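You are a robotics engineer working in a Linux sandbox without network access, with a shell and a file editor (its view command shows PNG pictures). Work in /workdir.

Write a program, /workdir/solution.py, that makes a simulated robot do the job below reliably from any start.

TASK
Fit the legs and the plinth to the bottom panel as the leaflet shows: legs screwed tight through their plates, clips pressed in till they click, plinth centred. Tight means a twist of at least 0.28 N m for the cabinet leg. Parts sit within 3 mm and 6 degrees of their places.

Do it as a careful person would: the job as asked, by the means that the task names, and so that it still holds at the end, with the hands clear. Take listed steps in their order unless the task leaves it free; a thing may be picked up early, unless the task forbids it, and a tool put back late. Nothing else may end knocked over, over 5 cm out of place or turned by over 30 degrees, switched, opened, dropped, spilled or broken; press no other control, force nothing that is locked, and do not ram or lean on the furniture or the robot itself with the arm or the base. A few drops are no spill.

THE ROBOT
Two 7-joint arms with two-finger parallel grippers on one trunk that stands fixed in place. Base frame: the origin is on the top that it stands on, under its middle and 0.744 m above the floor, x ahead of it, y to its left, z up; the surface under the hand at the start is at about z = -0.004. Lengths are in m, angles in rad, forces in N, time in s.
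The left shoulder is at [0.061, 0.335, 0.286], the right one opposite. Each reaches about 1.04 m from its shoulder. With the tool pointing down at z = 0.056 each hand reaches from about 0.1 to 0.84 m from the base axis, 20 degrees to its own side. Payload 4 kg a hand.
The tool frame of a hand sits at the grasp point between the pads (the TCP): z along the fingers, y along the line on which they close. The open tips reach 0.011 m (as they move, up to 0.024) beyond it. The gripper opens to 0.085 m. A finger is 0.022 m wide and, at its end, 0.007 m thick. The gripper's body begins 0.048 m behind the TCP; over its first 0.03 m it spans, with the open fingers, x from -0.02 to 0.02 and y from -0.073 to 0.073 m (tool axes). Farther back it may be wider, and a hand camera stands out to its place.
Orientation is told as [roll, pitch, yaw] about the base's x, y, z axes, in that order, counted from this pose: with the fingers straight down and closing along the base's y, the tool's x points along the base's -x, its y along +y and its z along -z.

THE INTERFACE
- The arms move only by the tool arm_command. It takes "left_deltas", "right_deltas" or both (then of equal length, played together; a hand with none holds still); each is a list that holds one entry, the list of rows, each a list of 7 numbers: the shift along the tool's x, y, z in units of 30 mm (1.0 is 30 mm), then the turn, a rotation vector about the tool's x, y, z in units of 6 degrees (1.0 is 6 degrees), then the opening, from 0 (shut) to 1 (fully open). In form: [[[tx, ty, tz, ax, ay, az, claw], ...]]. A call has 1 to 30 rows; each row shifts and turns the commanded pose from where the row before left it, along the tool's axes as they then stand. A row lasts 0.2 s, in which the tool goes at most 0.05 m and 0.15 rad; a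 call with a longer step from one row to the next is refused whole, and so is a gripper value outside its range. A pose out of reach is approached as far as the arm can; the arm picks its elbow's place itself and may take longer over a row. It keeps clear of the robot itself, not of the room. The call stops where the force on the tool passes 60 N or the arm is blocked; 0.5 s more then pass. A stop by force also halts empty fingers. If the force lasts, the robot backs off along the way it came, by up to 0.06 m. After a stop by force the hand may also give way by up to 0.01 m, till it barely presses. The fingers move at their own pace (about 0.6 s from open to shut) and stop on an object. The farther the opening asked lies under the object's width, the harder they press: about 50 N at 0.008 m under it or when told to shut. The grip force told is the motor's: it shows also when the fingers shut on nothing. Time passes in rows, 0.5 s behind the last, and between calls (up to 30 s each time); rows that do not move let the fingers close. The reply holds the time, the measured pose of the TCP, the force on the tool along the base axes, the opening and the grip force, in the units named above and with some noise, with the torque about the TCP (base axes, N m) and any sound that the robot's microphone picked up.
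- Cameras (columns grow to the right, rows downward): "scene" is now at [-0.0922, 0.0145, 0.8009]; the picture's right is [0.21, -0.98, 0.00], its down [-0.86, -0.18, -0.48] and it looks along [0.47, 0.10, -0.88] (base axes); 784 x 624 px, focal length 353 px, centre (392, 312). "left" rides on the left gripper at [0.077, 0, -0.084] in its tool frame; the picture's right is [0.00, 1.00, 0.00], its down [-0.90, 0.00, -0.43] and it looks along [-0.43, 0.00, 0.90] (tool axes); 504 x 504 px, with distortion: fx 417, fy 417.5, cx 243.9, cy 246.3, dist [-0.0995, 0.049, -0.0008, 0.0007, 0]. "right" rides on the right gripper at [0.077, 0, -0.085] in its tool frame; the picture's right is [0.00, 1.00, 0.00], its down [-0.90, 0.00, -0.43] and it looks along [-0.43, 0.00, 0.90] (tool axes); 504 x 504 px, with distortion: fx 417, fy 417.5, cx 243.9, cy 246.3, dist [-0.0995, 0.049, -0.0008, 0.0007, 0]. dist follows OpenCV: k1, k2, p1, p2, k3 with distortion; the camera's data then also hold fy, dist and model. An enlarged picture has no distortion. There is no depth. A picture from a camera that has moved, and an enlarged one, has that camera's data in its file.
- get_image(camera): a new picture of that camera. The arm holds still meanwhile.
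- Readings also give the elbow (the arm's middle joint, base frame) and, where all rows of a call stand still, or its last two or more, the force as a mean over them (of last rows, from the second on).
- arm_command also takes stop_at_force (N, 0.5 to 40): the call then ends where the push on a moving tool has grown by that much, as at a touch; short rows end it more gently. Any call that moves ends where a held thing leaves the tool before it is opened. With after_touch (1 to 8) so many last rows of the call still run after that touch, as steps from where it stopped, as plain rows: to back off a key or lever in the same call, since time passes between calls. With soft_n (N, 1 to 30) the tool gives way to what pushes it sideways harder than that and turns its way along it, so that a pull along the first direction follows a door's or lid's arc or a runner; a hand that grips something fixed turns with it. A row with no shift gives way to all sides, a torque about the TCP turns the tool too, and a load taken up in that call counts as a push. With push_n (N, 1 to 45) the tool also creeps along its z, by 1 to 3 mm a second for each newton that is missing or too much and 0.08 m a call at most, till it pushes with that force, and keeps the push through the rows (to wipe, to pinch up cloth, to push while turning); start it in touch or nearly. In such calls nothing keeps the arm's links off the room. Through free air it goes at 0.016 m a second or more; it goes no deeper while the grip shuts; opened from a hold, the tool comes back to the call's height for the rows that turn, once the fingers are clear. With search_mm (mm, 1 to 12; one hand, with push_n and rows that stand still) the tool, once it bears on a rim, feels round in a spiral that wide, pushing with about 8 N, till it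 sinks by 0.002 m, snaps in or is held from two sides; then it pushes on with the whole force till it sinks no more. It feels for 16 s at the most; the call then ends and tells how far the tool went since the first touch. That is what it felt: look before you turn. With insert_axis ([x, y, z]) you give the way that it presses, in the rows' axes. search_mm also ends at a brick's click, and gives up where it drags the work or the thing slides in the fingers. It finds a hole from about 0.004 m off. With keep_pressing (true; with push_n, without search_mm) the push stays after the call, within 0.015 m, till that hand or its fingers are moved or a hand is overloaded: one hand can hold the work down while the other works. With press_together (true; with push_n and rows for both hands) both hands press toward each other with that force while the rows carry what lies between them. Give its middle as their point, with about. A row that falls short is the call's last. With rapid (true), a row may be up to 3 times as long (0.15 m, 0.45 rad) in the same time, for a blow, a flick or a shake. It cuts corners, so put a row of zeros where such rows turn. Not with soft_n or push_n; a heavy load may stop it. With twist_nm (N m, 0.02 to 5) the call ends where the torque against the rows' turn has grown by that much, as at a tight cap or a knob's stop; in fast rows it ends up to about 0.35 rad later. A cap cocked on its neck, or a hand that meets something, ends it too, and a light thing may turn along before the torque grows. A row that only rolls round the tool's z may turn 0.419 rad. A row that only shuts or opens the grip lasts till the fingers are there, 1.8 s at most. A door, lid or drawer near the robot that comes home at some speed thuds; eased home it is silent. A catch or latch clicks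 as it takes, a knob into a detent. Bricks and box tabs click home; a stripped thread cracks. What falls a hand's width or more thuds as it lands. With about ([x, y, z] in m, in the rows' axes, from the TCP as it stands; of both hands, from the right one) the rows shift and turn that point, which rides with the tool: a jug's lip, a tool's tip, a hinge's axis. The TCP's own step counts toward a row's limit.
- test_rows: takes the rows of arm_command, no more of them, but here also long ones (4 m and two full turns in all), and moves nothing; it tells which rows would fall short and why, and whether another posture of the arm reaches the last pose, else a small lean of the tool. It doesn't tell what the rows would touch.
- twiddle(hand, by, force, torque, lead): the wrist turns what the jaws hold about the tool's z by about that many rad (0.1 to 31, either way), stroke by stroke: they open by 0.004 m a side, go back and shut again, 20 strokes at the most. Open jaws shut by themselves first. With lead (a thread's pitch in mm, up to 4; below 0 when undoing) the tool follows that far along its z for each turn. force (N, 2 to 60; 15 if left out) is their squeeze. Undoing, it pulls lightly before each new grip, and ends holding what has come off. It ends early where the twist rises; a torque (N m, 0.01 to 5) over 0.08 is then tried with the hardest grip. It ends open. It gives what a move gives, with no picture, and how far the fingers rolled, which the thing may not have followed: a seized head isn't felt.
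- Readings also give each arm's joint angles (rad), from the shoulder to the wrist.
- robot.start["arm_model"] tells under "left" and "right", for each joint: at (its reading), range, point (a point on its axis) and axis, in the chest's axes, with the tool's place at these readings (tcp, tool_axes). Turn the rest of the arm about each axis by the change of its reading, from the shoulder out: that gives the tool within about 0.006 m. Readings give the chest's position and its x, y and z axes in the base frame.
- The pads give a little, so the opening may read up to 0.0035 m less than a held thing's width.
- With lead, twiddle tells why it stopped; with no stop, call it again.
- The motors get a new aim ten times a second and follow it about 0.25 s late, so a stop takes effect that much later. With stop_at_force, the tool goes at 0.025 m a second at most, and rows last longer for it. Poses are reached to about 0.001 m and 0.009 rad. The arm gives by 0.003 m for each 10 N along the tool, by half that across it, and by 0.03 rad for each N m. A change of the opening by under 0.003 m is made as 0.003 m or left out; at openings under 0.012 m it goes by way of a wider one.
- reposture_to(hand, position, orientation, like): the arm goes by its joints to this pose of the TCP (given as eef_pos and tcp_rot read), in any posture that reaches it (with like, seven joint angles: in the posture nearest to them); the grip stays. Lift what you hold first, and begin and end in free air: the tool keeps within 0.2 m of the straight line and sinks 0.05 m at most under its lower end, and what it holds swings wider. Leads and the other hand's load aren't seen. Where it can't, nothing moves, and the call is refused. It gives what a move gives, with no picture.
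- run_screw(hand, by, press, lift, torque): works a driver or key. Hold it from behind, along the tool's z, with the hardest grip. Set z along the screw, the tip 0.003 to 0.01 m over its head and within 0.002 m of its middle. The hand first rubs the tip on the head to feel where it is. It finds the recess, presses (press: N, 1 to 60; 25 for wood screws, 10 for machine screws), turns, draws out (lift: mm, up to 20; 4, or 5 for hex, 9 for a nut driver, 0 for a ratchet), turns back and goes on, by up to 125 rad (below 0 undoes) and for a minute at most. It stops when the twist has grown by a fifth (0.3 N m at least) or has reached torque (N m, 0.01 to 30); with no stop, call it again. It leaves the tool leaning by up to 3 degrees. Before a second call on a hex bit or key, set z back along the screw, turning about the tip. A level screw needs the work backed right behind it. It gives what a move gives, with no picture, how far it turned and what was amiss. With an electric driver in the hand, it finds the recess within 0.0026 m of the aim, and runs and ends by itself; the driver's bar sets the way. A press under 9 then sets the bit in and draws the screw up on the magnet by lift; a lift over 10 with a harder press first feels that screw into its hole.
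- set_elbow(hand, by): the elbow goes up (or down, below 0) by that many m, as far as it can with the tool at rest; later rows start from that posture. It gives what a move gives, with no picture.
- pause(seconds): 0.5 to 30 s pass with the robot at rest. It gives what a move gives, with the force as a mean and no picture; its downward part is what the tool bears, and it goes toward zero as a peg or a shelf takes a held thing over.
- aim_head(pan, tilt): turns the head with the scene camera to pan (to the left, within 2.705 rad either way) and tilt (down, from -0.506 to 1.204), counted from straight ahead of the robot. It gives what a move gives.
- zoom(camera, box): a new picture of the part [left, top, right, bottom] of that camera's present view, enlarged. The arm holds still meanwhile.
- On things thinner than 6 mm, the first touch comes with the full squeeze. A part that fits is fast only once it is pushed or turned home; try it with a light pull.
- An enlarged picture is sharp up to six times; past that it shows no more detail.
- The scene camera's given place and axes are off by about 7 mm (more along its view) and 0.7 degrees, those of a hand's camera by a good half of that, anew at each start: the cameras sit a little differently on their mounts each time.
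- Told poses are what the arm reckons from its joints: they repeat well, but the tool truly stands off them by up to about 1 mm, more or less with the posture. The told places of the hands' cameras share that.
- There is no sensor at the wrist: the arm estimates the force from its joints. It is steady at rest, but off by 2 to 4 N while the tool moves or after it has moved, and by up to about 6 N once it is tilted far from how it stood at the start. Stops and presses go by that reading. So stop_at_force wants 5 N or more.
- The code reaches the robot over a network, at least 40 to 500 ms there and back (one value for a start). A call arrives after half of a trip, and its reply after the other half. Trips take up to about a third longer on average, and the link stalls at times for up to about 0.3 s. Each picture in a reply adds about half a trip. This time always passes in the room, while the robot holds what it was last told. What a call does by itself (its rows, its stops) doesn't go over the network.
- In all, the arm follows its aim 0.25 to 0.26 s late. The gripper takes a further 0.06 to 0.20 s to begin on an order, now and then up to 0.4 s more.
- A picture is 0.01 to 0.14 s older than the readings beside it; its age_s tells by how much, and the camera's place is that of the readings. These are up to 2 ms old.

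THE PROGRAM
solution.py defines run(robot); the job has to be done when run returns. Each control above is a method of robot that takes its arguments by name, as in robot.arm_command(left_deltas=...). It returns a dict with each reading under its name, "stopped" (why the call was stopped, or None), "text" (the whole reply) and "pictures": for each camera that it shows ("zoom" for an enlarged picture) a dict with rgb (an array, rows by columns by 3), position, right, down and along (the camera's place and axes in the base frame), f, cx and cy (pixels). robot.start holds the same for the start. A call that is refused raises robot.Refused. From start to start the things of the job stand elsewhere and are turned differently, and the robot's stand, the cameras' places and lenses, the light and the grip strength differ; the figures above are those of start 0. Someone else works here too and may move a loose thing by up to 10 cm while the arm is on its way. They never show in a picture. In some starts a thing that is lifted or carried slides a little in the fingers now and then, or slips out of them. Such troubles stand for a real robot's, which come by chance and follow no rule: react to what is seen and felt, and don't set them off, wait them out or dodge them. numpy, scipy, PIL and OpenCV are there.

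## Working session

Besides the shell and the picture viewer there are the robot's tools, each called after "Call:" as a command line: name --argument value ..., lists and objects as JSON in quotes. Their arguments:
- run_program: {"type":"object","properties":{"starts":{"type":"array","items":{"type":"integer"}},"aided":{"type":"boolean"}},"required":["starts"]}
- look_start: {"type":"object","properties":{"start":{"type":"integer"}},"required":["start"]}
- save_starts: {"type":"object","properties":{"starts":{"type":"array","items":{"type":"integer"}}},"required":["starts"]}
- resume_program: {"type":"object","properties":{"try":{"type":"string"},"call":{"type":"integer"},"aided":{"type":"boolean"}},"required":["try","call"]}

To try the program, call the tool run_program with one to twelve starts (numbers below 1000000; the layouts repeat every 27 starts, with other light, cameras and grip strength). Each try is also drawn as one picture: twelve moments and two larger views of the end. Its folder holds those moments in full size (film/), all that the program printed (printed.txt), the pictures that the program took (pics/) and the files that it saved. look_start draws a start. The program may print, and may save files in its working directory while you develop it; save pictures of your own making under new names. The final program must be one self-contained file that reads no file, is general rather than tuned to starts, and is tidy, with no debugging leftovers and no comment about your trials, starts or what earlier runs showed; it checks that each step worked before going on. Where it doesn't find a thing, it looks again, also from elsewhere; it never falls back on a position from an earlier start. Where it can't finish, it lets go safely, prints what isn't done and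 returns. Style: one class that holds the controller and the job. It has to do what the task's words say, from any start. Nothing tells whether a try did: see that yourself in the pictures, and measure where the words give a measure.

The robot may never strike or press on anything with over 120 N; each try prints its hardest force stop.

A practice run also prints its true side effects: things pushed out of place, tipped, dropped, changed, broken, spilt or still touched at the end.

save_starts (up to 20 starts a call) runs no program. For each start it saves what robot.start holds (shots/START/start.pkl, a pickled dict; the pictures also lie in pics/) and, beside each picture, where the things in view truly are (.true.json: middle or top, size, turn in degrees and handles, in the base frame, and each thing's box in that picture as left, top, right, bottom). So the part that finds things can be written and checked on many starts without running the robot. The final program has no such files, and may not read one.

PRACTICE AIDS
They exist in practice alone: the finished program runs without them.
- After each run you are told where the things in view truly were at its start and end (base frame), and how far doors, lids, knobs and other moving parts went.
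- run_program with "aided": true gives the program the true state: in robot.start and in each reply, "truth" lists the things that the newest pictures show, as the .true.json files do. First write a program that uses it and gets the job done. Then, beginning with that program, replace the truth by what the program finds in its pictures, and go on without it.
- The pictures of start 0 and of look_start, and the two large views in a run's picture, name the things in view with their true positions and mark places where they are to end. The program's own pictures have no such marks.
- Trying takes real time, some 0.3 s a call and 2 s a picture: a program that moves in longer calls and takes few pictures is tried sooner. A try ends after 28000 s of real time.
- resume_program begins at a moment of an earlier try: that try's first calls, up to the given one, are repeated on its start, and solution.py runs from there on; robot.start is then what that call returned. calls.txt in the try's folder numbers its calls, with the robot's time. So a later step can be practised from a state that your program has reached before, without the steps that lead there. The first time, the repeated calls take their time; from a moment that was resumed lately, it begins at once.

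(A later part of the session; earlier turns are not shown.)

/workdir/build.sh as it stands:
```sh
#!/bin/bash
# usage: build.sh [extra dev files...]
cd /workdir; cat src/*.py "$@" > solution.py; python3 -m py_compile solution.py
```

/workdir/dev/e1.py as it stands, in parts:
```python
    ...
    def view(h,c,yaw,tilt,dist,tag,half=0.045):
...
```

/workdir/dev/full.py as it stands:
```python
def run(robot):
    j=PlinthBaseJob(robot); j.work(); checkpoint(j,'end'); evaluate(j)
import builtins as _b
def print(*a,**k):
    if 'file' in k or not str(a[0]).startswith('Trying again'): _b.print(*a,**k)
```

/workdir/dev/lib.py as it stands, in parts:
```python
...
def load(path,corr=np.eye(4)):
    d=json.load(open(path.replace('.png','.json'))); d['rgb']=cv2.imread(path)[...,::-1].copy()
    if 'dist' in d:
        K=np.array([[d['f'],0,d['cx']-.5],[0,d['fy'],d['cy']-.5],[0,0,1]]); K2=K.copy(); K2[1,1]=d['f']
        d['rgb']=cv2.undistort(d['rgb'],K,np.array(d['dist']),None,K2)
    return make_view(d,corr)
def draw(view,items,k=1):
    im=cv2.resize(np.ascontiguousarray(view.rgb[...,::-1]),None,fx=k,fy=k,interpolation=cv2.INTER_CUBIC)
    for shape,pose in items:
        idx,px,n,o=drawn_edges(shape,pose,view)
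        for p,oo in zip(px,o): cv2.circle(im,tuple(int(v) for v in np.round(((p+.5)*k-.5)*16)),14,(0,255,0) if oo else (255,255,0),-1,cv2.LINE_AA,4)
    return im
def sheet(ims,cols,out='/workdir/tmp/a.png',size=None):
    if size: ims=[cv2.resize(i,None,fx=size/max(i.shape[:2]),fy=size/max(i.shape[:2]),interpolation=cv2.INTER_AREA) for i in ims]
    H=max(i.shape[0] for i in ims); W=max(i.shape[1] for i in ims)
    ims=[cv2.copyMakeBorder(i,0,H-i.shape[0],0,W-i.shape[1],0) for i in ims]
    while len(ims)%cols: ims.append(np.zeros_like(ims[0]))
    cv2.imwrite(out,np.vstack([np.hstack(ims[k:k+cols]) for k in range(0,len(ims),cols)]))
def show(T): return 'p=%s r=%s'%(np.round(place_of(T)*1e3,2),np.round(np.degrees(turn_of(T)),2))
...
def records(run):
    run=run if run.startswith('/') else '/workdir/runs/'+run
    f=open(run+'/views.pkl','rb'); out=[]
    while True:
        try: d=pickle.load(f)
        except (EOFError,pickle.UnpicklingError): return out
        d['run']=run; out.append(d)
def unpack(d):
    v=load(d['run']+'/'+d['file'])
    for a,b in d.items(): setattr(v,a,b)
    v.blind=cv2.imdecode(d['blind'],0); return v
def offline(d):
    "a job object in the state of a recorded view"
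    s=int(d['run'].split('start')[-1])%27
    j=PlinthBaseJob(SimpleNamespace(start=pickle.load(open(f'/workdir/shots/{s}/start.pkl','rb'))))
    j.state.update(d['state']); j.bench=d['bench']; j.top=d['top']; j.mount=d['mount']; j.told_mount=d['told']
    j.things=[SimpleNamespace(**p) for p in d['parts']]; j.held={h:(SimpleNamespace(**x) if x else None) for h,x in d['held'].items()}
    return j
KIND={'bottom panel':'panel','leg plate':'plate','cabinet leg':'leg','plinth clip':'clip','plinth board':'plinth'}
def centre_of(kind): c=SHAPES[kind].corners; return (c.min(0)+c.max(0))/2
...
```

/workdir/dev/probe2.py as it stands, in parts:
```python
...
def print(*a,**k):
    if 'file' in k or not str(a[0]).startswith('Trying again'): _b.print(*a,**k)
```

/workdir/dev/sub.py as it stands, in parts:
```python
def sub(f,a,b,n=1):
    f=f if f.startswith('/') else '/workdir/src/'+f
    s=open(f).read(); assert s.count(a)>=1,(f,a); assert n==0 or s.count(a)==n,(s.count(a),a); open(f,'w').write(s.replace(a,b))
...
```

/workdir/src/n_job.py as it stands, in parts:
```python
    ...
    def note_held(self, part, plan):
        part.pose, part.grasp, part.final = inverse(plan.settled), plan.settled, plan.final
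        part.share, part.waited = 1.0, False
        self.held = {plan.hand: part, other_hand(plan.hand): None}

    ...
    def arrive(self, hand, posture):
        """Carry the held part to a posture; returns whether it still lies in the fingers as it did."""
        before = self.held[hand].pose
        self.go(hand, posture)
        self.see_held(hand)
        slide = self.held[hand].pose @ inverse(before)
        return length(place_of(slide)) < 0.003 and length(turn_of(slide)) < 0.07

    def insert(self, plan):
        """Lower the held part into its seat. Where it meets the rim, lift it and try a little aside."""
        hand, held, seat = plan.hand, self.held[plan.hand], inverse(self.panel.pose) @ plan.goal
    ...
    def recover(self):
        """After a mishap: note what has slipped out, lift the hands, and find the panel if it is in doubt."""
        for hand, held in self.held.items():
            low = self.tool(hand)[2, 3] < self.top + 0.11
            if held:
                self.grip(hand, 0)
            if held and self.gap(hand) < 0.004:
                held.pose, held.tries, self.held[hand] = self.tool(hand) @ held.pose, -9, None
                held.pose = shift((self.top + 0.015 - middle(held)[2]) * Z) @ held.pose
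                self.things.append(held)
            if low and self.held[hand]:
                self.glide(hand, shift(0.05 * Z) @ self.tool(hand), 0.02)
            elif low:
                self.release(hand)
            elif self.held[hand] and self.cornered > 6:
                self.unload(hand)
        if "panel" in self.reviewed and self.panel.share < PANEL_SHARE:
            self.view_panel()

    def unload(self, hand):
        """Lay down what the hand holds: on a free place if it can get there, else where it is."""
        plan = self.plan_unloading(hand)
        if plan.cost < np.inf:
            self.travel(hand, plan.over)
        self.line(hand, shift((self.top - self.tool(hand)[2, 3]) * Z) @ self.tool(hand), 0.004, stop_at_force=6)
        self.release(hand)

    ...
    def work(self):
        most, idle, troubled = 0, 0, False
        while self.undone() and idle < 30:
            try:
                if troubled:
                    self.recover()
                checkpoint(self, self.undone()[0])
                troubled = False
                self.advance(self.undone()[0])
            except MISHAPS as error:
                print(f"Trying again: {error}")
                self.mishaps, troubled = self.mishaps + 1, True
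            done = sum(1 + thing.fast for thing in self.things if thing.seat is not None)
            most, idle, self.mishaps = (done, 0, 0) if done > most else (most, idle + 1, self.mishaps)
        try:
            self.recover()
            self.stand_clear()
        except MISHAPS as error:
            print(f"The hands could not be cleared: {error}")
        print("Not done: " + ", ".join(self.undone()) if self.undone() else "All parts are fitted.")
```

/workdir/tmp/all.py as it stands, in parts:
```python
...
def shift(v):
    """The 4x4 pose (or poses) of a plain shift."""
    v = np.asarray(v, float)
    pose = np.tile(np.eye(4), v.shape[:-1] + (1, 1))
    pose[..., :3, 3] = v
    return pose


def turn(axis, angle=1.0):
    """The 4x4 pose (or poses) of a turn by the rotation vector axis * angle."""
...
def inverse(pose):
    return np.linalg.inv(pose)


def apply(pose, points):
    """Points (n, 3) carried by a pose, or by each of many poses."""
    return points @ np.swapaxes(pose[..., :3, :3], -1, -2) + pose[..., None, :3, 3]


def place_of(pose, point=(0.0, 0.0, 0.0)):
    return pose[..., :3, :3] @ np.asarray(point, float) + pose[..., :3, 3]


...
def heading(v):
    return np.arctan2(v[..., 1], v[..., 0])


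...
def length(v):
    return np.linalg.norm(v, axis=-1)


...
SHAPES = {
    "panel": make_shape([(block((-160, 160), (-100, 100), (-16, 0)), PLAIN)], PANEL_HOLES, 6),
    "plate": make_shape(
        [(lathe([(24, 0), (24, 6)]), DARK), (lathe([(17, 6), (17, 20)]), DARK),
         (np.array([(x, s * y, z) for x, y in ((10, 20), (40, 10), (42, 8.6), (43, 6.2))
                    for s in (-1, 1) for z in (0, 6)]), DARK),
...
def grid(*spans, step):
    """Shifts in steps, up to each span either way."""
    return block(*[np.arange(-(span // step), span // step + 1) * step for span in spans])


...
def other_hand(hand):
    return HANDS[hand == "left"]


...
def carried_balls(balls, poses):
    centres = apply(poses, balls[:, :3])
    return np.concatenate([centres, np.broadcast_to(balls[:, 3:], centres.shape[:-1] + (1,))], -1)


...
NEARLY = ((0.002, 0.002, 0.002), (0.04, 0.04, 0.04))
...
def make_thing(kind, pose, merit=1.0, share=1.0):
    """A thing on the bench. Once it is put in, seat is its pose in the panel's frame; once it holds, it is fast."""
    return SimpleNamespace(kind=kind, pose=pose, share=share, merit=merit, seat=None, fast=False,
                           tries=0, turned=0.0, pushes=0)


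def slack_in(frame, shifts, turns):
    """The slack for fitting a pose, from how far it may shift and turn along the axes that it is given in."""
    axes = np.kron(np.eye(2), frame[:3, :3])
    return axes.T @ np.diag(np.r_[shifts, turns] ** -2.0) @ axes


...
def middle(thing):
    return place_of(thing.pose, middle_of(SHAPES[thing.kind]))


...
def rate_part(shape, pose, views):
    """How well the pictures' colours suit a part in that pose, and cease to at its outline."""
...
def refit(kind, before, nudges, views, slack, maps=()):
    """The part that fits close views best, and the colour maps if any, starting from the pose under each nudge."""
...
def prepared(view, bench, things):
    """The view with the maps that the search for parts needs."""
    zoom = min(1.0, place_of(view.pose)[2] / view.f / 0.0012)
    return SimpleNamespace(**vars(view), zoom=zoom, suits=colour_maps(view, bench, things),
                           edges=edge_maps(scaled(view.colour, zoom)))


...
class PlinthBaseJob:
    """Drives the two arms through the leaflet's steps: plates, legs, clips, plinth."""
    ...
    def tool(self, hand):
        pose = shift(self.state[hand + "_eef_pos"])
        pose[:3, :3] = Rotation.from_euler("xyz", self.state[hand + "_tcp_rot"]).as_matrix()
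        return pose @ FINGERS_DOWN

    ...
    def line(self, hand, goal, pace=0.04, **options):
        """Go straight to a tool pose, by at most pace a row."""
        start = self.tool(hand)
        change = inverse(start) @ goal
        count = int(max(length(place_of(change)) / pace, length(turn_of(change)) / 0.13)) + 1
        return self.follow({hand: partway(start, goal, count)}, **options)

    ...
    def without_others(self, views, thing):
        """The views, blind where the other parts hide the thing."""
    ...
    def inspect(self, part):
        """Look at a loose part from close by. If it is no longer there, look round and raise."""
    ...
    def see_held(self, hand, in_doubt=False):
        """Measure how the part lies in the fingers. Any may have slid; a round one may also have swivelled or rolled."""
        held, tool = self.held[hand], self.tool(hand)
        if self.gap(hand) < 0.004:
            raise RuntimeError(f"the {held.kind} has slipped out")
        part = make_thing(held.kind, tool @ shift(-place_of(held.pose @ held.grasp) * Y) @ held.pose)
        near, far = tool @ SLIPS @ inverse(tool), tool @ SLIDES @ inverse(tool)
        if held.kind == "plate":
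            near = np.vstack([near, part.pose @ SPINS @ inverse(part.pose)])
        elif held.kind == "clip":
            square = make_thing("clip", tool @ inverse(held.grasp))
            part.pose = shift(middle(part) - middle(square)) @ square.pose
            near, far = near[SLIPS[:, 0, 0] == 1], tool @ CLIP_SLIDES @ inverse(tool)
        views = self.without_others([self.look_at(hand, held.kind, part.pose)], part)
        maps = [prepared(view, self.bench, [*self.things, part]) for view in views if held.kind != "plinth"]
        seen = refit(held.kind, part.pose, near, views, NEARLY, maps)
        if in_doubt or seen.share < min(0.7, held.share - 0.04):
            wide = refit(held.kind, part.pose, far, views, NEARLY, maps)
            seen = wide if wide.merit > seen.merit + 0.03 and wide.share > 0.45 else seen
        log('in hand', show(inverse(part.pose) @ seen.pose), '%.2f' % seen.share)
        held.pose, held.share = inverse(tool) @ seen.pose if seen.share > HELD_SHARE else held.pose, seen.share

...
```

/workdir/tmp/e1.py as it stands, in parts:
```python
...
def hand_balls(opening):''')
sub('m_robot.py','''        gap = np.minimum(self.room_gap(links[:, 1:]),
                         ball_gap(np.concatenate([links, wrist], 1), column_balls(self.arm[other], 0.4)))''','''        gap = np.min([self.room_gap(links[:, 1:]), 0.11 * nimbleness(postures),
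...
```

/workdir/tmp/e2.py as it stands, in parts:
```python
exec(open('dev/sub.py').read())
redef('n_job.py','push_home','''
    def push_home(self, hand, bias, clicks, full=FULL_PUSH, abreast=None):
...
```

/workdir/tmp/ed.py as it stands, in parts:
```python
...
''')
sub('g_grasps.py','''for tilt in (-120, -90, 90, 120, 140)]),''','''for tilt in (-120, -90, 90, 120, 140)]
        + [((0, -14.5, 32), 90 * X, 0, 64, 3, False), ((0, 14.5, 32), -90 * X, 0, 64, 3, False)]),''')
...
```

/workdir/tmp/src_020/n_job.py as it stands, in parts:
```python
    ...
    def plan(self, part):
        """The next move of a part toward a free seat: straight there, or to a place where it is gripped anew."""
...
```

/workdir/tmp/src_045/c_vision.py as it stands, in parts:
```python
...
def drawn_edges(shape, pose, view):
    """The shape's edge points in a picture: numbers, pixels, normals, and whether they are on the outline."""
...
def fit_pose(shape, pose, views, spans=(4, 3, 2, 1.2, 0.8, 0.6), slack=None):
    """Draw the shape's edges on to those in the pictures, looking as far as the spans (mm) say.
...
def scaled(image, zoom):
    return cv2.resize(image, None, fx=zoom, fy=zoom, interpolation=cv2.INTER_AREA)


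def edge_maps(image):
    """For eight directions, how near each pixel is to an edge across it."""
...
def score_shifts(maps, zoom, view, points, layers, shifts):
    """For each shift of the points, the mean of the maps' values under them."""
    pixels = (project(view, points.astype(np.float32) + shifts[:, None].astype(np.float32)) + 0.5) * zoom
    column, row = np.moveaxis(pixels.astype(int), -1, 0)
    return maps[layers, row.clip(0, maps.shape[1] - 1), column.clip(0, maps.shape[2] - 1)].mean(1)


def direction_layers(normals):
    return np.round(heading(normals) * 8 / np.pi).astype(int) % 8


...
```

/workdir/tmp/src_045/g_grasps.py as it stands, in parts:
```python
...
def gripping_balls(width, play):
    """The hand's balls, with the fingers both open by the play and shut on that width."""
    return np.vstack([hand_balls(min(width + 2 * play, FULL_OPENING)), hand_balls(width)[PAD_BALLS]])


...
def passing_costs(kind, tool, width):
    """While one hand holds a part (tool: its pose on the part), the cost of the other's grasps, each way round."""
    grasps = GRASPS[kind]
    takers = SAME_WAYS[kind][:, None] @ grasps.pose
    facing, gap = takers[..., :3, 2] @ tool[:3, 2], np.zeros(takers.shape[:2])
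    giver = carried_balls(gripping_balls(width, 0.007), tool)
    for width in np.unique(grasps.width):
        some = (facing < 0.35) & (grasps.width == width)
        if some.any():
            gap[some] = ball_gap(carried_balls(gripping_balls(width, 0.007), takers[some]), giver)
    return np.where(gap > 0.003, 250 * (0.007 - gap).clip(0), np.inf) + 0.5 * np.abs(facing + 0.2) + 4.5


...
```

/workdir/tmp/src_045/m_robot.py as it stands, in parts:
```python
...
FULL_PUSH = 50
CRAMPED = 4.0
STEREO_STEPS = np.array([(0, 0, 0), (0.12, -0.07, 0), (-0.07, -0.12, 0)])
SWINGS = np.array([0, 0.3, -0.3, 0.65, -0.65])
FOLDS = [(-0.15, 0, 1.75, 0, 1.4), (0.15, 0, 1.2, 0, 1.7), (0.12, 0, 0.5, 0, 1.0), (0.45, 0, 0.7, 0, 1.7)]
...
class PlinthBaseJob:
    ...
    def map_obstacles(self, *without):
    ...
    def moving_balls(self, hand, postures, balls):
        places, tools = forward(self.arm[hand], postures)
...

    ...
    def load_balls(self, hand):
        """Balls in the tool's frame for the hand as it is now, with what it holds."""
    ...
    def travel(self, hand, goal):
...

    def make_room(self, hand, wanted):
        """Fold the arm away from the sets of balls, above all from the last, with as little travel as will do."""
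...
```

View /workdir/tmp/a.png

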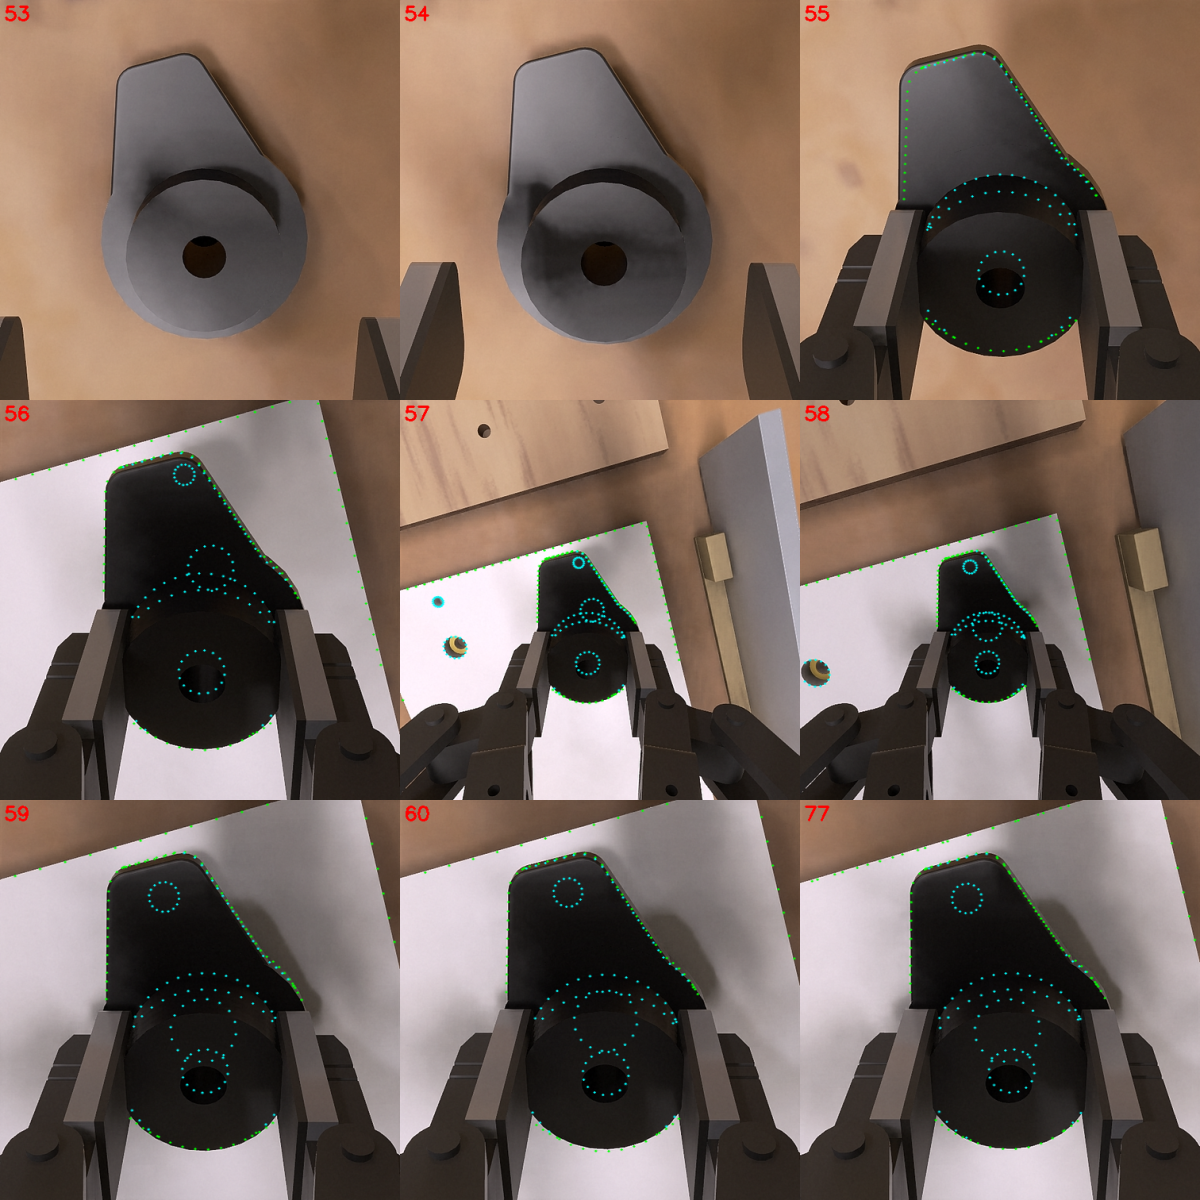

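```bash
cd /workdir && export OMP_NUM_THREADS=1; grep -n "^SLIPS\|^SLIDES\|^SPINS\|^NEARLY\|^CLIP_SLIDES\|^SHOVES" -A1 src/*.py | cut -c1-220; sed -n '/^def fit_pose/,/^def [a-z_]*(/p' src/c_vision.py | head -70; cat > tmp/q.py <<'E'
exec(open('/workdir/dev/lib.py').read())
log=lambda *a:None
R=records('045_start123')
d=R[55]; j=offline(d); nominal=j.held['right'].pose
for n in (55,56,59):
    d=R[n]; v=unpack(d); j=offline(d); tool=j.tool('right'); P=tool@nominal
    t=min((t for t in d['truth'] if t['name']=='leg plate'),key=lambda t:length(np.array(t['centre'])-place_of(P)))
    print(n,'truth-nominal',inverse(P)[:3,:3]@(np.array(t['centre'])-place_of(P,centre_of('plate')))*1e3,t['tilt'],t['yaw'],np.degrees(heading(P[:3,0])), np.degrees(np.arccos(P[2,2])))
    part=make_thing('plate',P); views=j.without_others([v],part); maps=[prepared(x,j.bench,[*j.things,part]) for x in views]
    for g in (P,P@shift([0.002,0,0.006])):
      for spans in ((3,2,1.5,1.5),(1.5,1.5,1.5)):
        pose,share=fit_pose(SHAPES['plate'],g,views,spans,slack_in(g,*NEARLY)); print('  ',show(inverse(P)@pose),'%.2f %.2f'%(share,rate_part(SHAPES['plate'],pose,maps)))
E
python3 tmp/q.py
```

```text
src/f_find.py:8:NEARLY = ((0.002, 0.002, 0.002), (0.04, 0.04, 0.04))
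src/f_find.py:9:SHOVES = shift(grid(0.0041, 0.0041, 0, step=0.004))
src/f_find.py:10:SLIPS = np.vstack([shift(grid(0.0061, 0, 0.0061, step=0.003)), turn(Y, [-0.5, -0.3, -0.12, 0.12, 0.3, 0.5])])
src/f_find.py:11:SLIDES = np.vstack([*shift(grid(0.0101, 0, 0.0101, step=0.005))[:, None] @ turn(Y, [-0.25, 0, 0.25]),
src/f_find.py-12-                    shift(0.012 * Z) @ turn(Y, np.arange(-1.8, 1.9, 0.15)) @ shift(-0.012 * Z)])
src/f_find.py:13:CLIP_SLIDES = shift(grid(0.0101, 0, 0.0101, step=0.002))
src/f_find.py:14:SPINS = turn(Z, [-0.3, -0.16, -0.07, 0.07, 0.16, 0.3])
src/f_find.py-15-RESTING = {
def fit_pose(shape, pose, views, spans=(4, 3, 2, 1.2, 0.8, 0.6), slack=None):
    """Draw the shape's edges on to those in the pictures, looking as far as the spans (mm) say.

    slack is the 6x6 stiffness that ties the pose (shift and turn in its own frame) to the first guess.
    Returns the pose and the share of the edges that were found in place.
    """
    guess = pose
    slack = np.diag([0.02 ** -2] * 3 + [0.4 ** -2] * 3) if slack is None else slack
    share = 0.0
    for span in np.array(spans) * 1e-3:
        off = inverse(guess) @ pose
        matrix, vector = slack.copy(), -slack @ np.r_[place_of(off), turn_of(off)]
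        found = total = 0.0
        for view in views:
            index, pixels, normals, outline = drawn_edges(shape, pose, view)
            if len(index) < 8:
                continue
            points = shape.edge[index]
            scale = view.f / length(apply(pose, points) - place_of(view.pose)).mean()
            reach = max(span * scale, 2.5)
            offset, contrast = find_edges(view.soft, pixels, normals, reach)
            worth = np.where(outline, 1.0, 0.5)
            window = reach * (0.4 + 250 * max(span - 0.003, 0))
            trust = contrast ** 2 / (contrast ** 2 + 0.04 ** 2) / (1 + (offset / window) ** 2) ** 2
            moves = [np.broadcast_to(axis, points.shape) for axis in np.eye(3)] + [np.cross(axis, points) for axis in np.eye(3)]
            slopes = np.stack([((project(view, apply(pose, points + 1e-5 * move)) - pixels) * normals).sum(1) * 1e5
                               for move in moves], 1)
            weighted = slopes.T * worth * trust / reach ** 2
            matrix += weighted @ slopes
            vector += weighted @ offset
            found, total = found + worth @ trust, total + worth.sum()
        if total == 0:
            return guess, 0.0
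        step = np.linalg.solve(matrix, vector)
        pose, share = pose @ shift(step[:3]) @ turn(step[3:]), found / max(total, 40)
    return pose, share


def scaled(image, zoom):
55 truth-nominal [ 1.6423 -0.489   7.2403] 12 89.0 89.20788765964805 1.3110174419566019
   p=[ 0.49 -0.04  1.61] r=[-0.19  0.16  0.04] 0.46 0.80
   p=[ 0.45 -0.09  1.36] r=[-0.19  0.18  0.05] 0.45 0.77
   p=[ 2.04 -0.25  6.08] r=[ 0.22 -0.17  0.44] 0.72 0.72
   p=[ 2.03 -0.23  6.06] r=[ 0.19 -0.18  0.4 ] 0.72 0.72
56 truth-nominal [ 1.901 -1.258  7.422] 13 94.0 93.85592851484444 0.27694853339563014
   p=[ 0.5  -0.1   1.52] r=[-0.04  0.32 -0.26] 0.47 0.72
   p=[ 0.5  -0.09  1.41] r=[-0.04  0.3  -0.25] 0.46 0.72
   p=[ 2.1  -0.24  5.96] r=[ 0.19 -0.13  0.36] 0.72 0.68
   p=[ 2.09 -0.22  5.93] r=[ 0.06 -0.12  0.31] 0.72 0.68
59 truth-nominal [ 2.2544 -0.3207  7.1122] 14 94.0 93.83291591485876 1.0124979694523286
   p=[0.34 0.09 1.24] r=[0.04 0.39 0.07] 0.46 0.59
   p=[0.34 0.06 1.09] r=[0.07 0.36 0.14] 0.46 0.59
   p=[1.88 0.09 6.05] r=[ 0.29 -0.2   0.38] 0.72 0.59
   p=[1.89 0.09 6.05] r=[ 0.3  -0.15  0.39] 0.72 0.59
```

```bash
cd /workdir && export OMP_NUM_THREADS=1; cat > tmp/q.py <<'E'
exec(open('/workdir/dev/lib.py').read())
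log=lambda *a:None
R=records('045_start123')
d=R[55]; j=offline(d); nominal=j.held['right'].pose
ims=[]
for n in (55,56,60):
    d=R[n]; v=unpack(d); j=offline(d); tool=j.tool('right'); P=tool@nominal
    part=make_thing('plate',P); views=j.without_others([v],part); maps=[prepared(x,j.bench,[*j.things,part]) for x in views]
    print(n, show(inverse(nominal)))
    for a in (-0.35,-0.28,-0.22,-0.16,-0.1,0,0.1,0.16,0.22,0.28,0.35):
      res=[]
      for s in grid(0.0081,0,0.0081,step=0.002):
        g=tool@shift(s)@turn(Y,a)@nominal
        pose,share=fit_pose(SHAPES['plate'],g,views,(3,2,1.5,1.5),slack_in(g,*NEARLY)); res.append((share,pose,s))
      share,pose,s=max(res,key=lambda r:r[0]); s2=fit_pose(SHAPES['plate'],pose,views,(1,.7,.6,.6),slack_in(pose,*NEARLY))[1]
      print('  ',a,s*1e3,show(inverse(P)@pose),'%.2f %.2f fine %.2f'%(share,rate_part(SHAPES['plate'],pose,maps),s2))
      if abs(a)==.22: ims.append(draw(v,[(SHAPES['plate'],pose)]))
sheet(ims,3,size=400)
E
python3 tmp/q.py
```

```text
55 p=[-3.6   0.96 32.62] r=[175.04 -23.04  23.04]
   -0.35 [ 8. -0.  4.] p=[-1.65  0.21 -0.91] r=[ 5.24 19.18 -0.24] 0.38 0.84 fine 0.30
   -0.28 [ 8. -0.  2.] p=[-0.28  0.18  1.08] r=[ 4.21 15.28 -0.39] 0.46 0.86 fine 0.39
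   -0.22 [ 8. -0. -6.] p=[0.32 0.   8.39] r=[ 3.58 12.13  0.82] 0.52 0.89 fine 0.45
   -0.16 [ 8. -0. -4.] p=[1.7  0.05 5.28] r=[2.37 7.55 0.62] 0.62 0.88 fine 0.47
   -0.1 [ 6. -0. -4.] p=[1.75 0.01 5.45] r=[1.74 5.33 0.48] 0.60 0.84 fine 0.44
   0 [ 4. -0. -6.] p=[ 2.11 -0.34  6.4 ] r=[ 0.17 -0.06  0.53] 0.73 0.72 fine 0.53
   0.1 [ 2. -0. -6.] p=[ 2.7  -0.7   6.13] r=[-1.63 -5.65 -0.03] 0.72 0.67 fine 0.59
   0.16 [ 0. -0. -4.] p=[ 2.93 -0.76  5.33] r=[-2.52 -9.59 -0.33] 0.81 0.68 fine 0.65
   0.22 [-2. -0. -4.] p=[ 3.3  -0.85  5.37] r=[ -3.22 -12.33  -0.63] 0.89 0.68 fine 0.75
   0.28 [-4. -0. -4.] p=[ 3.61 -0.92  5.37] r=[ -3.66 -13.92  -0.71] 0.81 0.68 fine 0.75
   0.35 [-6. -0.  0.] p=[ 4.55 -0.84  1.79] r=[ -4.57 -18.61  -0.92] 0.62 0.70 fine 0.55
56 p=[-3.6   0.96 32.62] r=[175.04 -23.04  23.04]
   -0.35 [ 8. -0.  4.] p=[-1.54  0.05 -0.85] r=[ 5.19 19.01 -0.9 ] 0.42 0.74 fine 0.31
   -0.28 [ 8. -0.  2.] p=[-0.2   0.17  1.03] r=[ 4.05 15.09 -0.37] 0.52 0.77 fine 0.43
   -0.22 [ 6. -0.  0.] p=[-0.33  0.08  1.26] r=[ 2.93 10.98 -0.35] 0.52 0.84 fine 0.44
   -0.16 [ 8. -0. -4.] p=[1.81 0.02 5.23] r=[2.23 7.83 0.71] 0.58 0.83 fine 0.46
   -0.1 [ 6. -0. -4.] p=[ 1.81 -0.09  5.43] r=[1.63 5.15 0.64] 0.62 0.81 fine 0.44
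   0 [ 4. -0. -6.] p=[ 2.15 -0.36  6.26] r=[ 0.19 -0.08  0.47] 0.72 0.70 fine 0.52
   0.1 [ 2. -0. -6.] p=[ 2.77 -0.75  6.05] r=[-1.73 -5.8  -0.02] 0.73 0.70 fine 0.62
   0.16 [ 0. -0. -4.] p=[ 2.98 -0.79  5.24] r=[-2.43 -9.34 -0.29] 0.81 0.66 fine 0.68
   0.22 [-2. -0. -4.] p=[ 3.32 -0.88  5.24] r=[ -3.26 -12.2   -0.63] 0.87 0.67 fine 0.73
   0.28 [-4. -0. -4.] p=[ 3.66 -0.95  5.32] r=[ -3.58 -14.06  -0.81] 0.81 0.65 fine 0.71
   0.35 [-6. -0.  0.] p=[ 4.6  -0.91  1.74] r=[ -4.57 -18.68  -0.9 ] 0.58 0.68 fine 0.50
60 p=[-3.6   0.96 32.62] r=[175.04 -23.04  23.04]
   -0.35 [ 8. -0.  4.] p=[-1.55  0.22 -1.01] r=[ 5.12 19.12 -0.9 ] 0.42 0.63 fine 0.30
   -0.28 [ 8. -0.  2.] p=[-0.24  0.3   0.76] r=[ 4.2  15.3  -0.31] 0.50 0.69 fine 0.41
   -0.22 [ 8. -0. -6.] p=[0.43 0.02 8.22] r=[ 3.41 12.07  0.13] 0.51 0.66 fine 0.42
   -0.16 [ 6. -0.  0.] p=[0.23 0.18 1.82] r=[2.58 8.94 0.1 ] 0.58 0.69 fine 0.47
   -0.1 [ 6. -0. -4.] p=[1.91 0.21 5.3 ] r=[1.66 5.22 0.54] 0.61 0.64 fine 0.45
   0 [ 4. -0. -6.] p=[ 2.22 -0.06  6.16] r=[ 0.2  -0.12  0.4 ] 0.72 0.58 fine 0.50
   0.1 [ 0. -0. -4.] p=[ 2.34 -0.13  4.65] r=[-1.15 -5.55  0.2 ] 0.69 0.55 fine 0.52
   0.16 [ 0. -0. -4.] p=[ 2.95 -0.42  4.93] r=[-2.14 -9.31 -0.28] 0.68 0.57 fine 0.55
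   0.22 [-2. -0. -4.] p=[ 3.42 -0.62  5.14] r=[ -3.11 -12.25  -0.61] 0.75 0.59 fine 0.65
   0.28 [-4. -0. -4.] p=[ 3.78 -0.79  5.26] r=[ -3.67 -13.98  -0.68] 0.69 0.59 fine 0.64
   0.35 [-8. -0. -2.] p=[ 3.15 -0.46  3.61] r=[ -4.93 -18.32  -1.  ] 0.57 0.63 fine 0.50
```

```bash
cd /workdir && grep -l "see_held" dev/*.py | xargs ls -t | head -5; f=$(grep -l "see_held" dev/t*.py | xargs ls -t | head -1); cat $f; du -sh runs; df -h . | tail -1; ls runs | tail -45 | paste -sd' '
```

```text
dev/t76.py
dev/t53.py
dev/t13.py
dev/t38.py
dev/t20.py
exec(open('/workdir/dev/lib.py').read())
log=lambda *a:None
NAME={v:k for k,v in KIND.items()}
kind,variant=sys.argv[1:3]
if variant=='b':
    exec(open('/workdir/src/f_find.py').read().split('def refit')[1].split('\ndef ')[0].join(['def refit','']).replace('part = fit(before)','part = max(fit(before), fit(before, (1.5, 1.5, 1.5)), key=lambda other: other.merit)'))
if variant=='d': SLIDES=np.vstack([*shift(grid(0.0101,0,0.0101,step=0.0033))[:,None]@turn(Y,[-.3,0,.3]),SLIDES[75:]])
cases=[c for c in pickle.load(open('/workdir/tmp/heldcases.pkl','rb')) if c[2]==kind]
out=[];last=None;t0=time.process_time()
for run,n,k,e0,dt0,s0,tilt in cases:
    if run!=last: R=records(run); last=run; cnt=0
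    d=R[n]; h=d['camera']; held=SimpleNamespace(**d['held'][h]); tool=d['tool']
    t=min([t for t in d['truth'] if t['name']==NAME[k]],key=lambda t:length(np.array(t['centre'])-place_of(tool@held.pose)))
    def err(T): return length(np.array(t['centre'])-place_of(T,centre_of(k)))*1e3,abs(np.degrees(np.arccos(T[2,2].clip(-1,1)))-t['tilt'])
    if err(tool@held.pose)[1]>7:
        cnt+=1
        if cnt>3: continue
    if dt0<5 and n%int(sys.argv[3]): continue
    v=unpack(d); j=offline(d); j.look_at=lambda *a:v
    j.see_held(h,variant in "cd"); out.append((run,n,*err(tool@j.held[h].pose),tilt))
E=np.array([o[2:] for o in out]); print(variant,len(E),'%.1fs'%((time.process_time()-t0)/len(E)),np.percentile(E[:,:2],[50,90,97],axis=0).T.round(2).tolist())
print(' '.join('%s#%d:%.0f/%.0f'%(o[0].replace('_start','/'),*o[1:4]) for o in out if o[3]>5 or (o[2]>4.5 and o[4]<10)))
8.8G	runs
/dev/vda        252G   11G   71G  13% /
033_start67 033_start69 033_start70 033_start72 033_start79 034_start70 035_start70 036_start70 037_start70 038_start30 038_start56 038_start68 038_start74 038_start75 038_start86 039_start70 040_start86 041_start86 042_start101 042_start102 042_start83 042_start86 042_start88 042_start95 043_start100 043_start103 043_start104 043_start108 043_start85 043_start90 043_start93 044_start106 044_start82 044_start84 044_start87 044_start89 044_start90 044_start91 045_start119 045_start121 045_start123 045_start124 045_start125 045_start126 045_start132
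```

```bash
cd /workdir && export OMP_NUM_THREADS=1; cat > dev/t81.py <<'E'
exec(open('/workdir/dev/lib.py').read())
log=lambda *a:None
NAME={v:k for k,v in KIND.items()}
cases=[]
for run in sorted(os.path.basename(r) for r in glob.glob('/workdir/runs/04[2-9]_*')+glob.glob('/workdir/runs/03[38]_*')):
    cnt=0
    for n,d in enumerate(records(run)):
        h=d['camera']
        if h=='scene' or not d['held'][h] or not d['truth'] or d.get('why',d.get('caller'))!='look_at': continue
        held=SimpleNamespace(**d['held'][h]); k=held.kind; T=d['tool']@held.pose
        ts=[t for t in d['truth'] if t['name']==NAME[k]]
        if not ts or k=='plinth': continue
        t=min(ts,key=lambda t:length(np.array(t['centre'])-place_of(T)))
        e,dt=length(np.array(t['centre'])-place_of(T,centre_of(k)))*1e3,abs(np.degrees(np.arccos(T[2,2].clip(-1,1)))-t['tilt'])
        bad=dt>4 or (e>4 and t['tilt']<10)
        cnt=cnt+1 if bad else 0
        if (bad and cnt<4) or n%12==0: cases.append((run,n,k,t,d))
pickle.dump(cases,open('/workdir/tmp/held2.pkl','wb'))
print({k:sum(c[2]==k for c in cases) for k in NAME})
E
python3 - <<'E'
exec(open('/workdir/dev/lib.py').read())
d=records('045_start123')[55]; print([(k,v) for k,v in d.items() if isinstance(v,str)])
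E
```

```text
[('file', 'pics/160_zoom.png'), ('camera', 'right'), ('why', 'look_at'), ('run', '/workdir/runs/045_start123')]
```

```bash
cd /workdir && export OMP_NUM_THREADS=1; python3 dev/t81.py; cat > dev/t82.py <<'E'
exec(open('/workdir/dev/lib.py').read())
log=lambda *a:None
variant=sys.argv[2]
import inspect,textwrap
src=textwrap.dedent(inspect.getsource(PlinthBaseJob.see_held))
if variant in 'bc':
    src=src.replace('''    if held.kind == "plate":''','''    near = np.vstack([near, shift(middle(part)) @ turn(tool[:3, 1], [-0.26, -0.13, 0.13, 0.26]) @ shift(-middle(part))])
    if held.kind == "plate":''')
if variant=='c': src=src.replace('min(0.7,','min(0.8,')
exec(src); PlinthBaseJob.see_held=see_held
for kind in sys.argv[1].split(','):
  out=[];t0=time.process_time()
  for run,n,k,t,d in pickle.load(open('/workdir/tmp/held2.pkl','rb')):
    if k!=kind: continue
    h=d['camera']
    def err(T): return length(np.array(t['centre'])-place_of(T,centre_of(k)))*1e3,abs(np.degrees(np.arccos(T[2,2].clip(-1,1)))-t['tilt'])
    v=unpack(d); j=offline(d); j.look_at=lambda *a:v
    j.see_held(h); out.append((run,n,*err(d['tool']@j.held[h].pose),t['tilt']))
  E=np.array([o[2:] for o in out]); print(kind,variant,len(E),'%.1fs'%((time.process_time()-t0)/len(E)),np.percentile(E[:,:2],[50,90,97],axis=0).T.round(2).tolist())
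  print(' '.join('%s#%d:%.0f/%.0f'%(o[0].replace('_start','/'),*o[1:4]) for o in out if o[3]>5 or (o[2]>4.5 and o[4]<10)),flush=True)
E
(timeout 560 python3 dev/t82.py plate,leg a > tmp/oa & timeout 560 python3 dev/t82.py plate,leg b > tmp/ob; wait); cat tmp/oa tmp/ob
```

```text
{'panel': 0, 'plate': 73, 'leg': 62, 'clip': 48, 'plinth': 0}
plate a 73 1.1s [[1.35, 3.22, 5.37], [0.68, 12.98, 13.75]]
038/75#60:5/6 038/75#61:3/6 038/75#64:5/6 038/86#84:1/9 042/83#46:6/12 042/83#47:7/14 043/108#55:5/14 043/108#56:5/13 043/108#59:5/13 045/123#55:1/11 045/123#56:2/12 045/123#59:1/13 045/123#60:1/13 045/123#72:2/14 045/123#83:2/14
leg a 62 1.1s [[1.33, 46.6, 51.94], [0.71, 34.95, 47.12]]
033/69#98:48/70 033/69#99:49/70 033/69#106:10/6 045/123#123:35/41 045/123#124:47/42 045/123#125:67/42 045/123#132:51/35 045/123#144:43/26 045/123#156:35/14 045/123#168:54/39 045/123#180:52/31
plate b 73 1.1s [[1.34, 3.23, 5.37], [0.65, 12.97, 13.75]]
038/75#60:5/6 038/75#61:3/6 038/75#64:5/6 042/83#46:6/12 042/83#47:7/14 043/108#55:5/14 043/108#56:5/13 043/108#59:5/13 044/106#35:2/12 045/123#55:1/11 045/123#59:1/13 045/123#60:1/13 045/123#72:2/14 045/123#83:2/14
leg b 62 1.1s [[1.33, 46.6, 51.94], [0.71, 34.95, 47.12]]
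033/69#98:48/70 033/69#99:49/70 033/69#106:10/6 045/123#123:35/41 045/123#124:47/42 045/123#125:67/42 045/123#132:51/35 045/123#144:43/26 045/123#156:35/14 045/123#168:54/39 045/123#180:52/31
```

```bash
cd /workdir && export OMP_NUM_THREADS=1; sed -n '/^def scaled/,$p' src/c_vision.py | head -50; python3 - <<'E'
s=open('/workdir/dev/t82.py').read()
s=s.replace("exec(src);",'''def swivels(part, tool, view):
    shape, found = SHAPES[part.kind], []
    zoom = min(1, length(middle(part) - place_of(view.pose)) / view.f / RES)
    edges, shifts = edge_maps(scaled(view.colour, zoom)), grid(0.0121, 0, 0.0121, step=0.0008) @ tool[:3, :3].T
    for swivel in shift(middle(part)) @ turn(tool[:3, 1], np.arange(-0.49, 0.5, 0.07)) @ shift(-middle(part)):
        index, _, normals, _ = drawn_edges(shape, swivel @ part.pose, view)
        if len(index) > 20:
            scores = score_shifts(edges, zoom, view, apply(swivel @ part.pose, shape.edge[index]), direction_layers(normals), shifts)
            found.append(shift(shifts[scores.argmax()]) @ swivel)
    return found
RES=0.0005
if variant=='d':
    src=src.replace("    seen = refit(held.kind, part.pose, near,","    near = np.array([*near, *swivels(part, tool, views[0])])\\n    seen = refit(held.kind, part.pose, near,")
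exec(src);''')
open('/workdir/dev/t82.py','w').write(s)
E
(timeout 560 python3 dev/t82.py plate d > tmp/oa & timeout 560 python3 dev/t82.py leg d > tmp/ob; wait); cat tmp/oa tmp/ob
```

```text
def scaled(image, zoom):
    return cv2.resize(image, None, fx=zoom, fy=zoom, interpolation=cv2.INTER_AREA)


def edge_maps(image):
    """For eight directions, how near each pixel is to an edge across it."""
    image = (image - 0.8 * cv2.GaussianBlur(image, (0, 0), 2)) * np.float32([1.3, 2.2, 1.6])
    across, down = (cv2.Sobel(image, cv2.CV_32F, k, 1 - k, scale=0.25) for k in (1, 0))
    cosine, sine = (across ** 2 - down ** 2).sum(2), (2 * across * down).sum(2)
    power = np.hypot(cosine, sine) + 1e-9
    maps = []
    for angle in np.arange(8) * np.pi / 4:
        agree = ((cosine * np.cos(angle) + sine * np.sin(angle)) / power).clip(0) ** 2
        spread = cv2.dilate((agree * power / (power + 0.12 ** 2)).astype(np.float32), np.ones((3, 3)))
        maps.append(cv2.GaussianBlur(spread, (0, 0), 0.8))
    return np.array(maps)


def score_shifts(maps, zoom, view, points, layers, shifts):
    """For each shift of the points, the mean of the maps' values under them."""
    pixels = (project(view, points.astype(np.float32) + shifts[:, None].astype(np.float32)) + 0.5) * zoom
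    column, row = np.moveaxis(pixels.astype(int), -1, 0)
    return maps[layers, row.clip(0, maps.shape[1] - 1), column.clip(0, maps.shape[2] - 1)].mean(1)


def direction_layers(normals):
    return np.round(heading(normals) * 8 / np.pi).astype(int) % 8


def grid(*spans, step):
    """Shifts in steps, up to each span either way."""
    return block(*[np.arange(-(span // step), span // step + 1) * step for span in spans])
plate d 73 1.2s [[1.31, 2.41, 5.36], [0.57, 11.12, 13.75]]
038/75#60:5/6 038/75#61:3/6 038/75#64:5/6 042/83#46:6/12 042/83#47:7/14 043/108#55:5/14 043/108#59:4/13 045/123#59:1/13 045/123#60:1/13 045/123#72:2/14 045/123#83:2/14
leg d 62 1.2s [[1.32, 48.22, 54.11], [0.71, 34.95, 47.12]]
033/69#98:48/70 033/69#99:49/70 033/69#106:10/6 045/123#123:30/41 045/123#124:47/42 045/123#125:67/42 045/123#132:51/35 045/123#144:55/21 045/123#156:35/14 045/123#168:54/39 045/123#180:52/31
```

```bash
cd /workdir && export OMP_NUM_THREADS=1; cat > tmp/q.py <<'E'
exec(open('/workdir/dev/lib.py').read())
log=lambda *a:None
ims=[]
for run,n in (('042_start83',46),('043_start108',55),('038_start75',60),('045_start123',59)):
    R=records(run)
    d=R[n]; v=unpack(d); j=offline(d); h=d['camera']; tool=j.tool(h); P=tool@j.held[h].pose
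    t=min((t for t in d['truth'] if t['name']=='leg plate'),key=lambda t:length(np.array(t['centre'])-place_of(P)))
    part=make_thing('plate',P); views=j.without_others([v],part); maps=[prepared(x,j.bench,[*j.things,part]) for x in views]
    print(run,n,'tilt',t['tilt'],'prior share',j.held[h].share,show(j.held[h].pose@j.held[h].grasp)); line=[]
    for a in (-0.3,-0.22,-0.11,0,0.11,0.22,0.3):
      res=[]
      for s in grid(0.0101,0,0.0101,step=0.002):
        g=shift(tool[:3,:3]@s+middle(part))@turn(tool[:3,1],a)@shift(-middle(part))@P
        pose,share=fit_pose(SHAPES['plate'],g,views,(3,2,1.5,1.5),slack_in(g,*NEARLY)); res.append((share,pose,s))
      share,pose,s=max(res,key=lambda r:r[0])
      line.append('%.0f°/%.0fmm: %.2f %.2f'%(np.degrees(np.arccos(pose[2,2])),length(np.array(t['centre'])-place_of(pose,centre_of('plate')))*1e3,share,rate_part(SHAPES['plate'],pose,maps)))
    print('  ',' | '.join(line))
E
python3 tmp/q.py
```

```text
042_start83 46 tilt 1 prior share 0.6616664367205272 p=[3.37 0.39 4.3 ] r=[  3.01 -13.54  -6.34]
   31°/8mm: 0.62 0.56 | 26°/8mm: 0.62 0.61 | 20°/8mm: 0.59 0.62 | 13°/6mm: 0.66 0.56 | 7°/4mm: 0.56 0.49 | 1°/1mm: 0.59 0.44 | 3°/4mm: 0.57 0.63
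043_start108 55 tilt 16 prior share 1.0 p=[ 0.  0. -0.] r=[ 0. -0. -0.]
   18°/5mm: 0.45 0.79 | 13°/7mm: 0.44 0.84 | 7°/7mm: 0.48 0.85 | 1°/2mm: 0.53 0.83 | 6°/3mm: 0.60 0.67 | 13°/1mm: 0.66 0.64 | 16°/1mm: 0.70 0.64
038_start75 60 tilt 19 prior share 1.0 p=[ 0.  0. -0.] r=[ 0. -0. -0.]
   43°/7mm: 0.52 0.60 | 38°/7mm: 0.52 0.61 | 32°/7mm: 0.50 0.64 | 25°/5mm: 0.61 0.51 | 19°/3mm: 0.65 0.45 | 14°/2mm: 0.49 0.44 | 8°/5mm: 0.43 0.52
045_start123 59 tilt 14 prior share 0.7299611543098312 p=[ 3.69  0.22 -5.2 ] r=[ 0.94 -0.22 -0.36]
   17°/5mm: 0.56 0.66 | 13°/5mm: 0.57 0.68 | 6°/3mm: 0.61 0.66 | 0°/1mm: 0.73 0.59 | 6°/1mm: 0.69 0.58 | 12°/1mm: 0.67 0.61 | 16°/2mm: 0.58 0.62
```

```bash
cd /workdir && grep -n "def make_thing" -A6 src/f_find.py; cat > tmp/e3.py <<'E'
exec(open('dev/sub.py').read())
sub('g_grasps.py','''    giver = carried_balls(gripping_balls(width, 0.007), tool)
    for width in np.unique(grasps.width):
        some = (facing < 0.35) & (grasps.width == width)
''','''    giver = carried_balls(gripping_balls(width, 0.007), tool)
    # Fingers that are shut on a leg's stud hide it from their camera, so it cannot be offered like that.
    in_view = kind != "leg" or width > 0.012
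    for width in np.unique(grasps.width):
        some = in_view & (facing < 0.35) & (grasps.width == width)
''')
sub('n_job.py','''        part.share, part.waited = 1.0, False
''','''        part.share, part.waited, part.moves = 1.0, False, 0
''')
sub('n_job.py','''        self.see_held(hand)
        self.map_obstacles()
        unseen, due''','''        self.see_held(hand)
        self.map_obstacles()
        held.moves += 1
        if held.moves > (12 if held.kind == "plinth" else 5):
            return self.unload(hand)
        unseen, due''')
sub('n_job.py','''            elif self.held[hand] and self.cornered > 6:
                self.unload(hand)
''','')
sub('n_job.py','''        if plan.cost < np.inf:
            self.travel(hand, plan.over)
''','''        if plan.cost < np.inf:
            self.make_room(other_hand(hand), self.moving_balls(hand, plan.over[None], self.load_balls(hand)))
            self.travel(hand, plan.over)
''')
sub('n_job.py','idle < 30','idle < PATIENCE')
sub('m_robot.py','CRAMPED = 4.0\n','CRAMPED = 4.0\nPATIENCE = 50\n')
E
python3 tmp/e3.py
for r in runs/04[2-5]_*; do ./ev.sh $(basename $r) | awk -v r=$r '/pick [lr]/{c=0} /insert|set_down|hand_over/{c++; if(c>m)m=c} END{printf "%s:%d ", substr(r,6), m}'; done
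```

```text
25:def make_thing(kind, pose, merit=1.0, share=1.0):
26-    """A thing on the bench. Once it is put in, seat is its pose in the panel's frame; once it holds, it is fast."""
27-    return SimpleNamespace(kind=kind, pose=pose, share=share, merit=merit, seat=None, fast=False,
28-                           tries=0, turned=0.0, pushes=0)
29-
30-
31-def slack_in(frame, shifts, turns):
042_start101:1 042_start102:1 042_start83:2 042_start86:2 042_start88:2 042_start95:2 043_start100:3 043_start103:2 043_start104:2 043_start108:2 043_start85:3 043_start90:26 043_start93:1 044_start106:2 044_start82:2 044_start84:2 044_start87:2 044_start89:2 044_start90:3 044_start91:5 045_start119:2 045_start121:4 045_start123:29 045_start124:2 045_start125:3 045_start126:2 045_start132:2 
```

```bash
cd /workdir && ./build.sh dev/trace.py dev/full.py && cp -r src tmp/src_046 && echo ok
```

```text
ok
```

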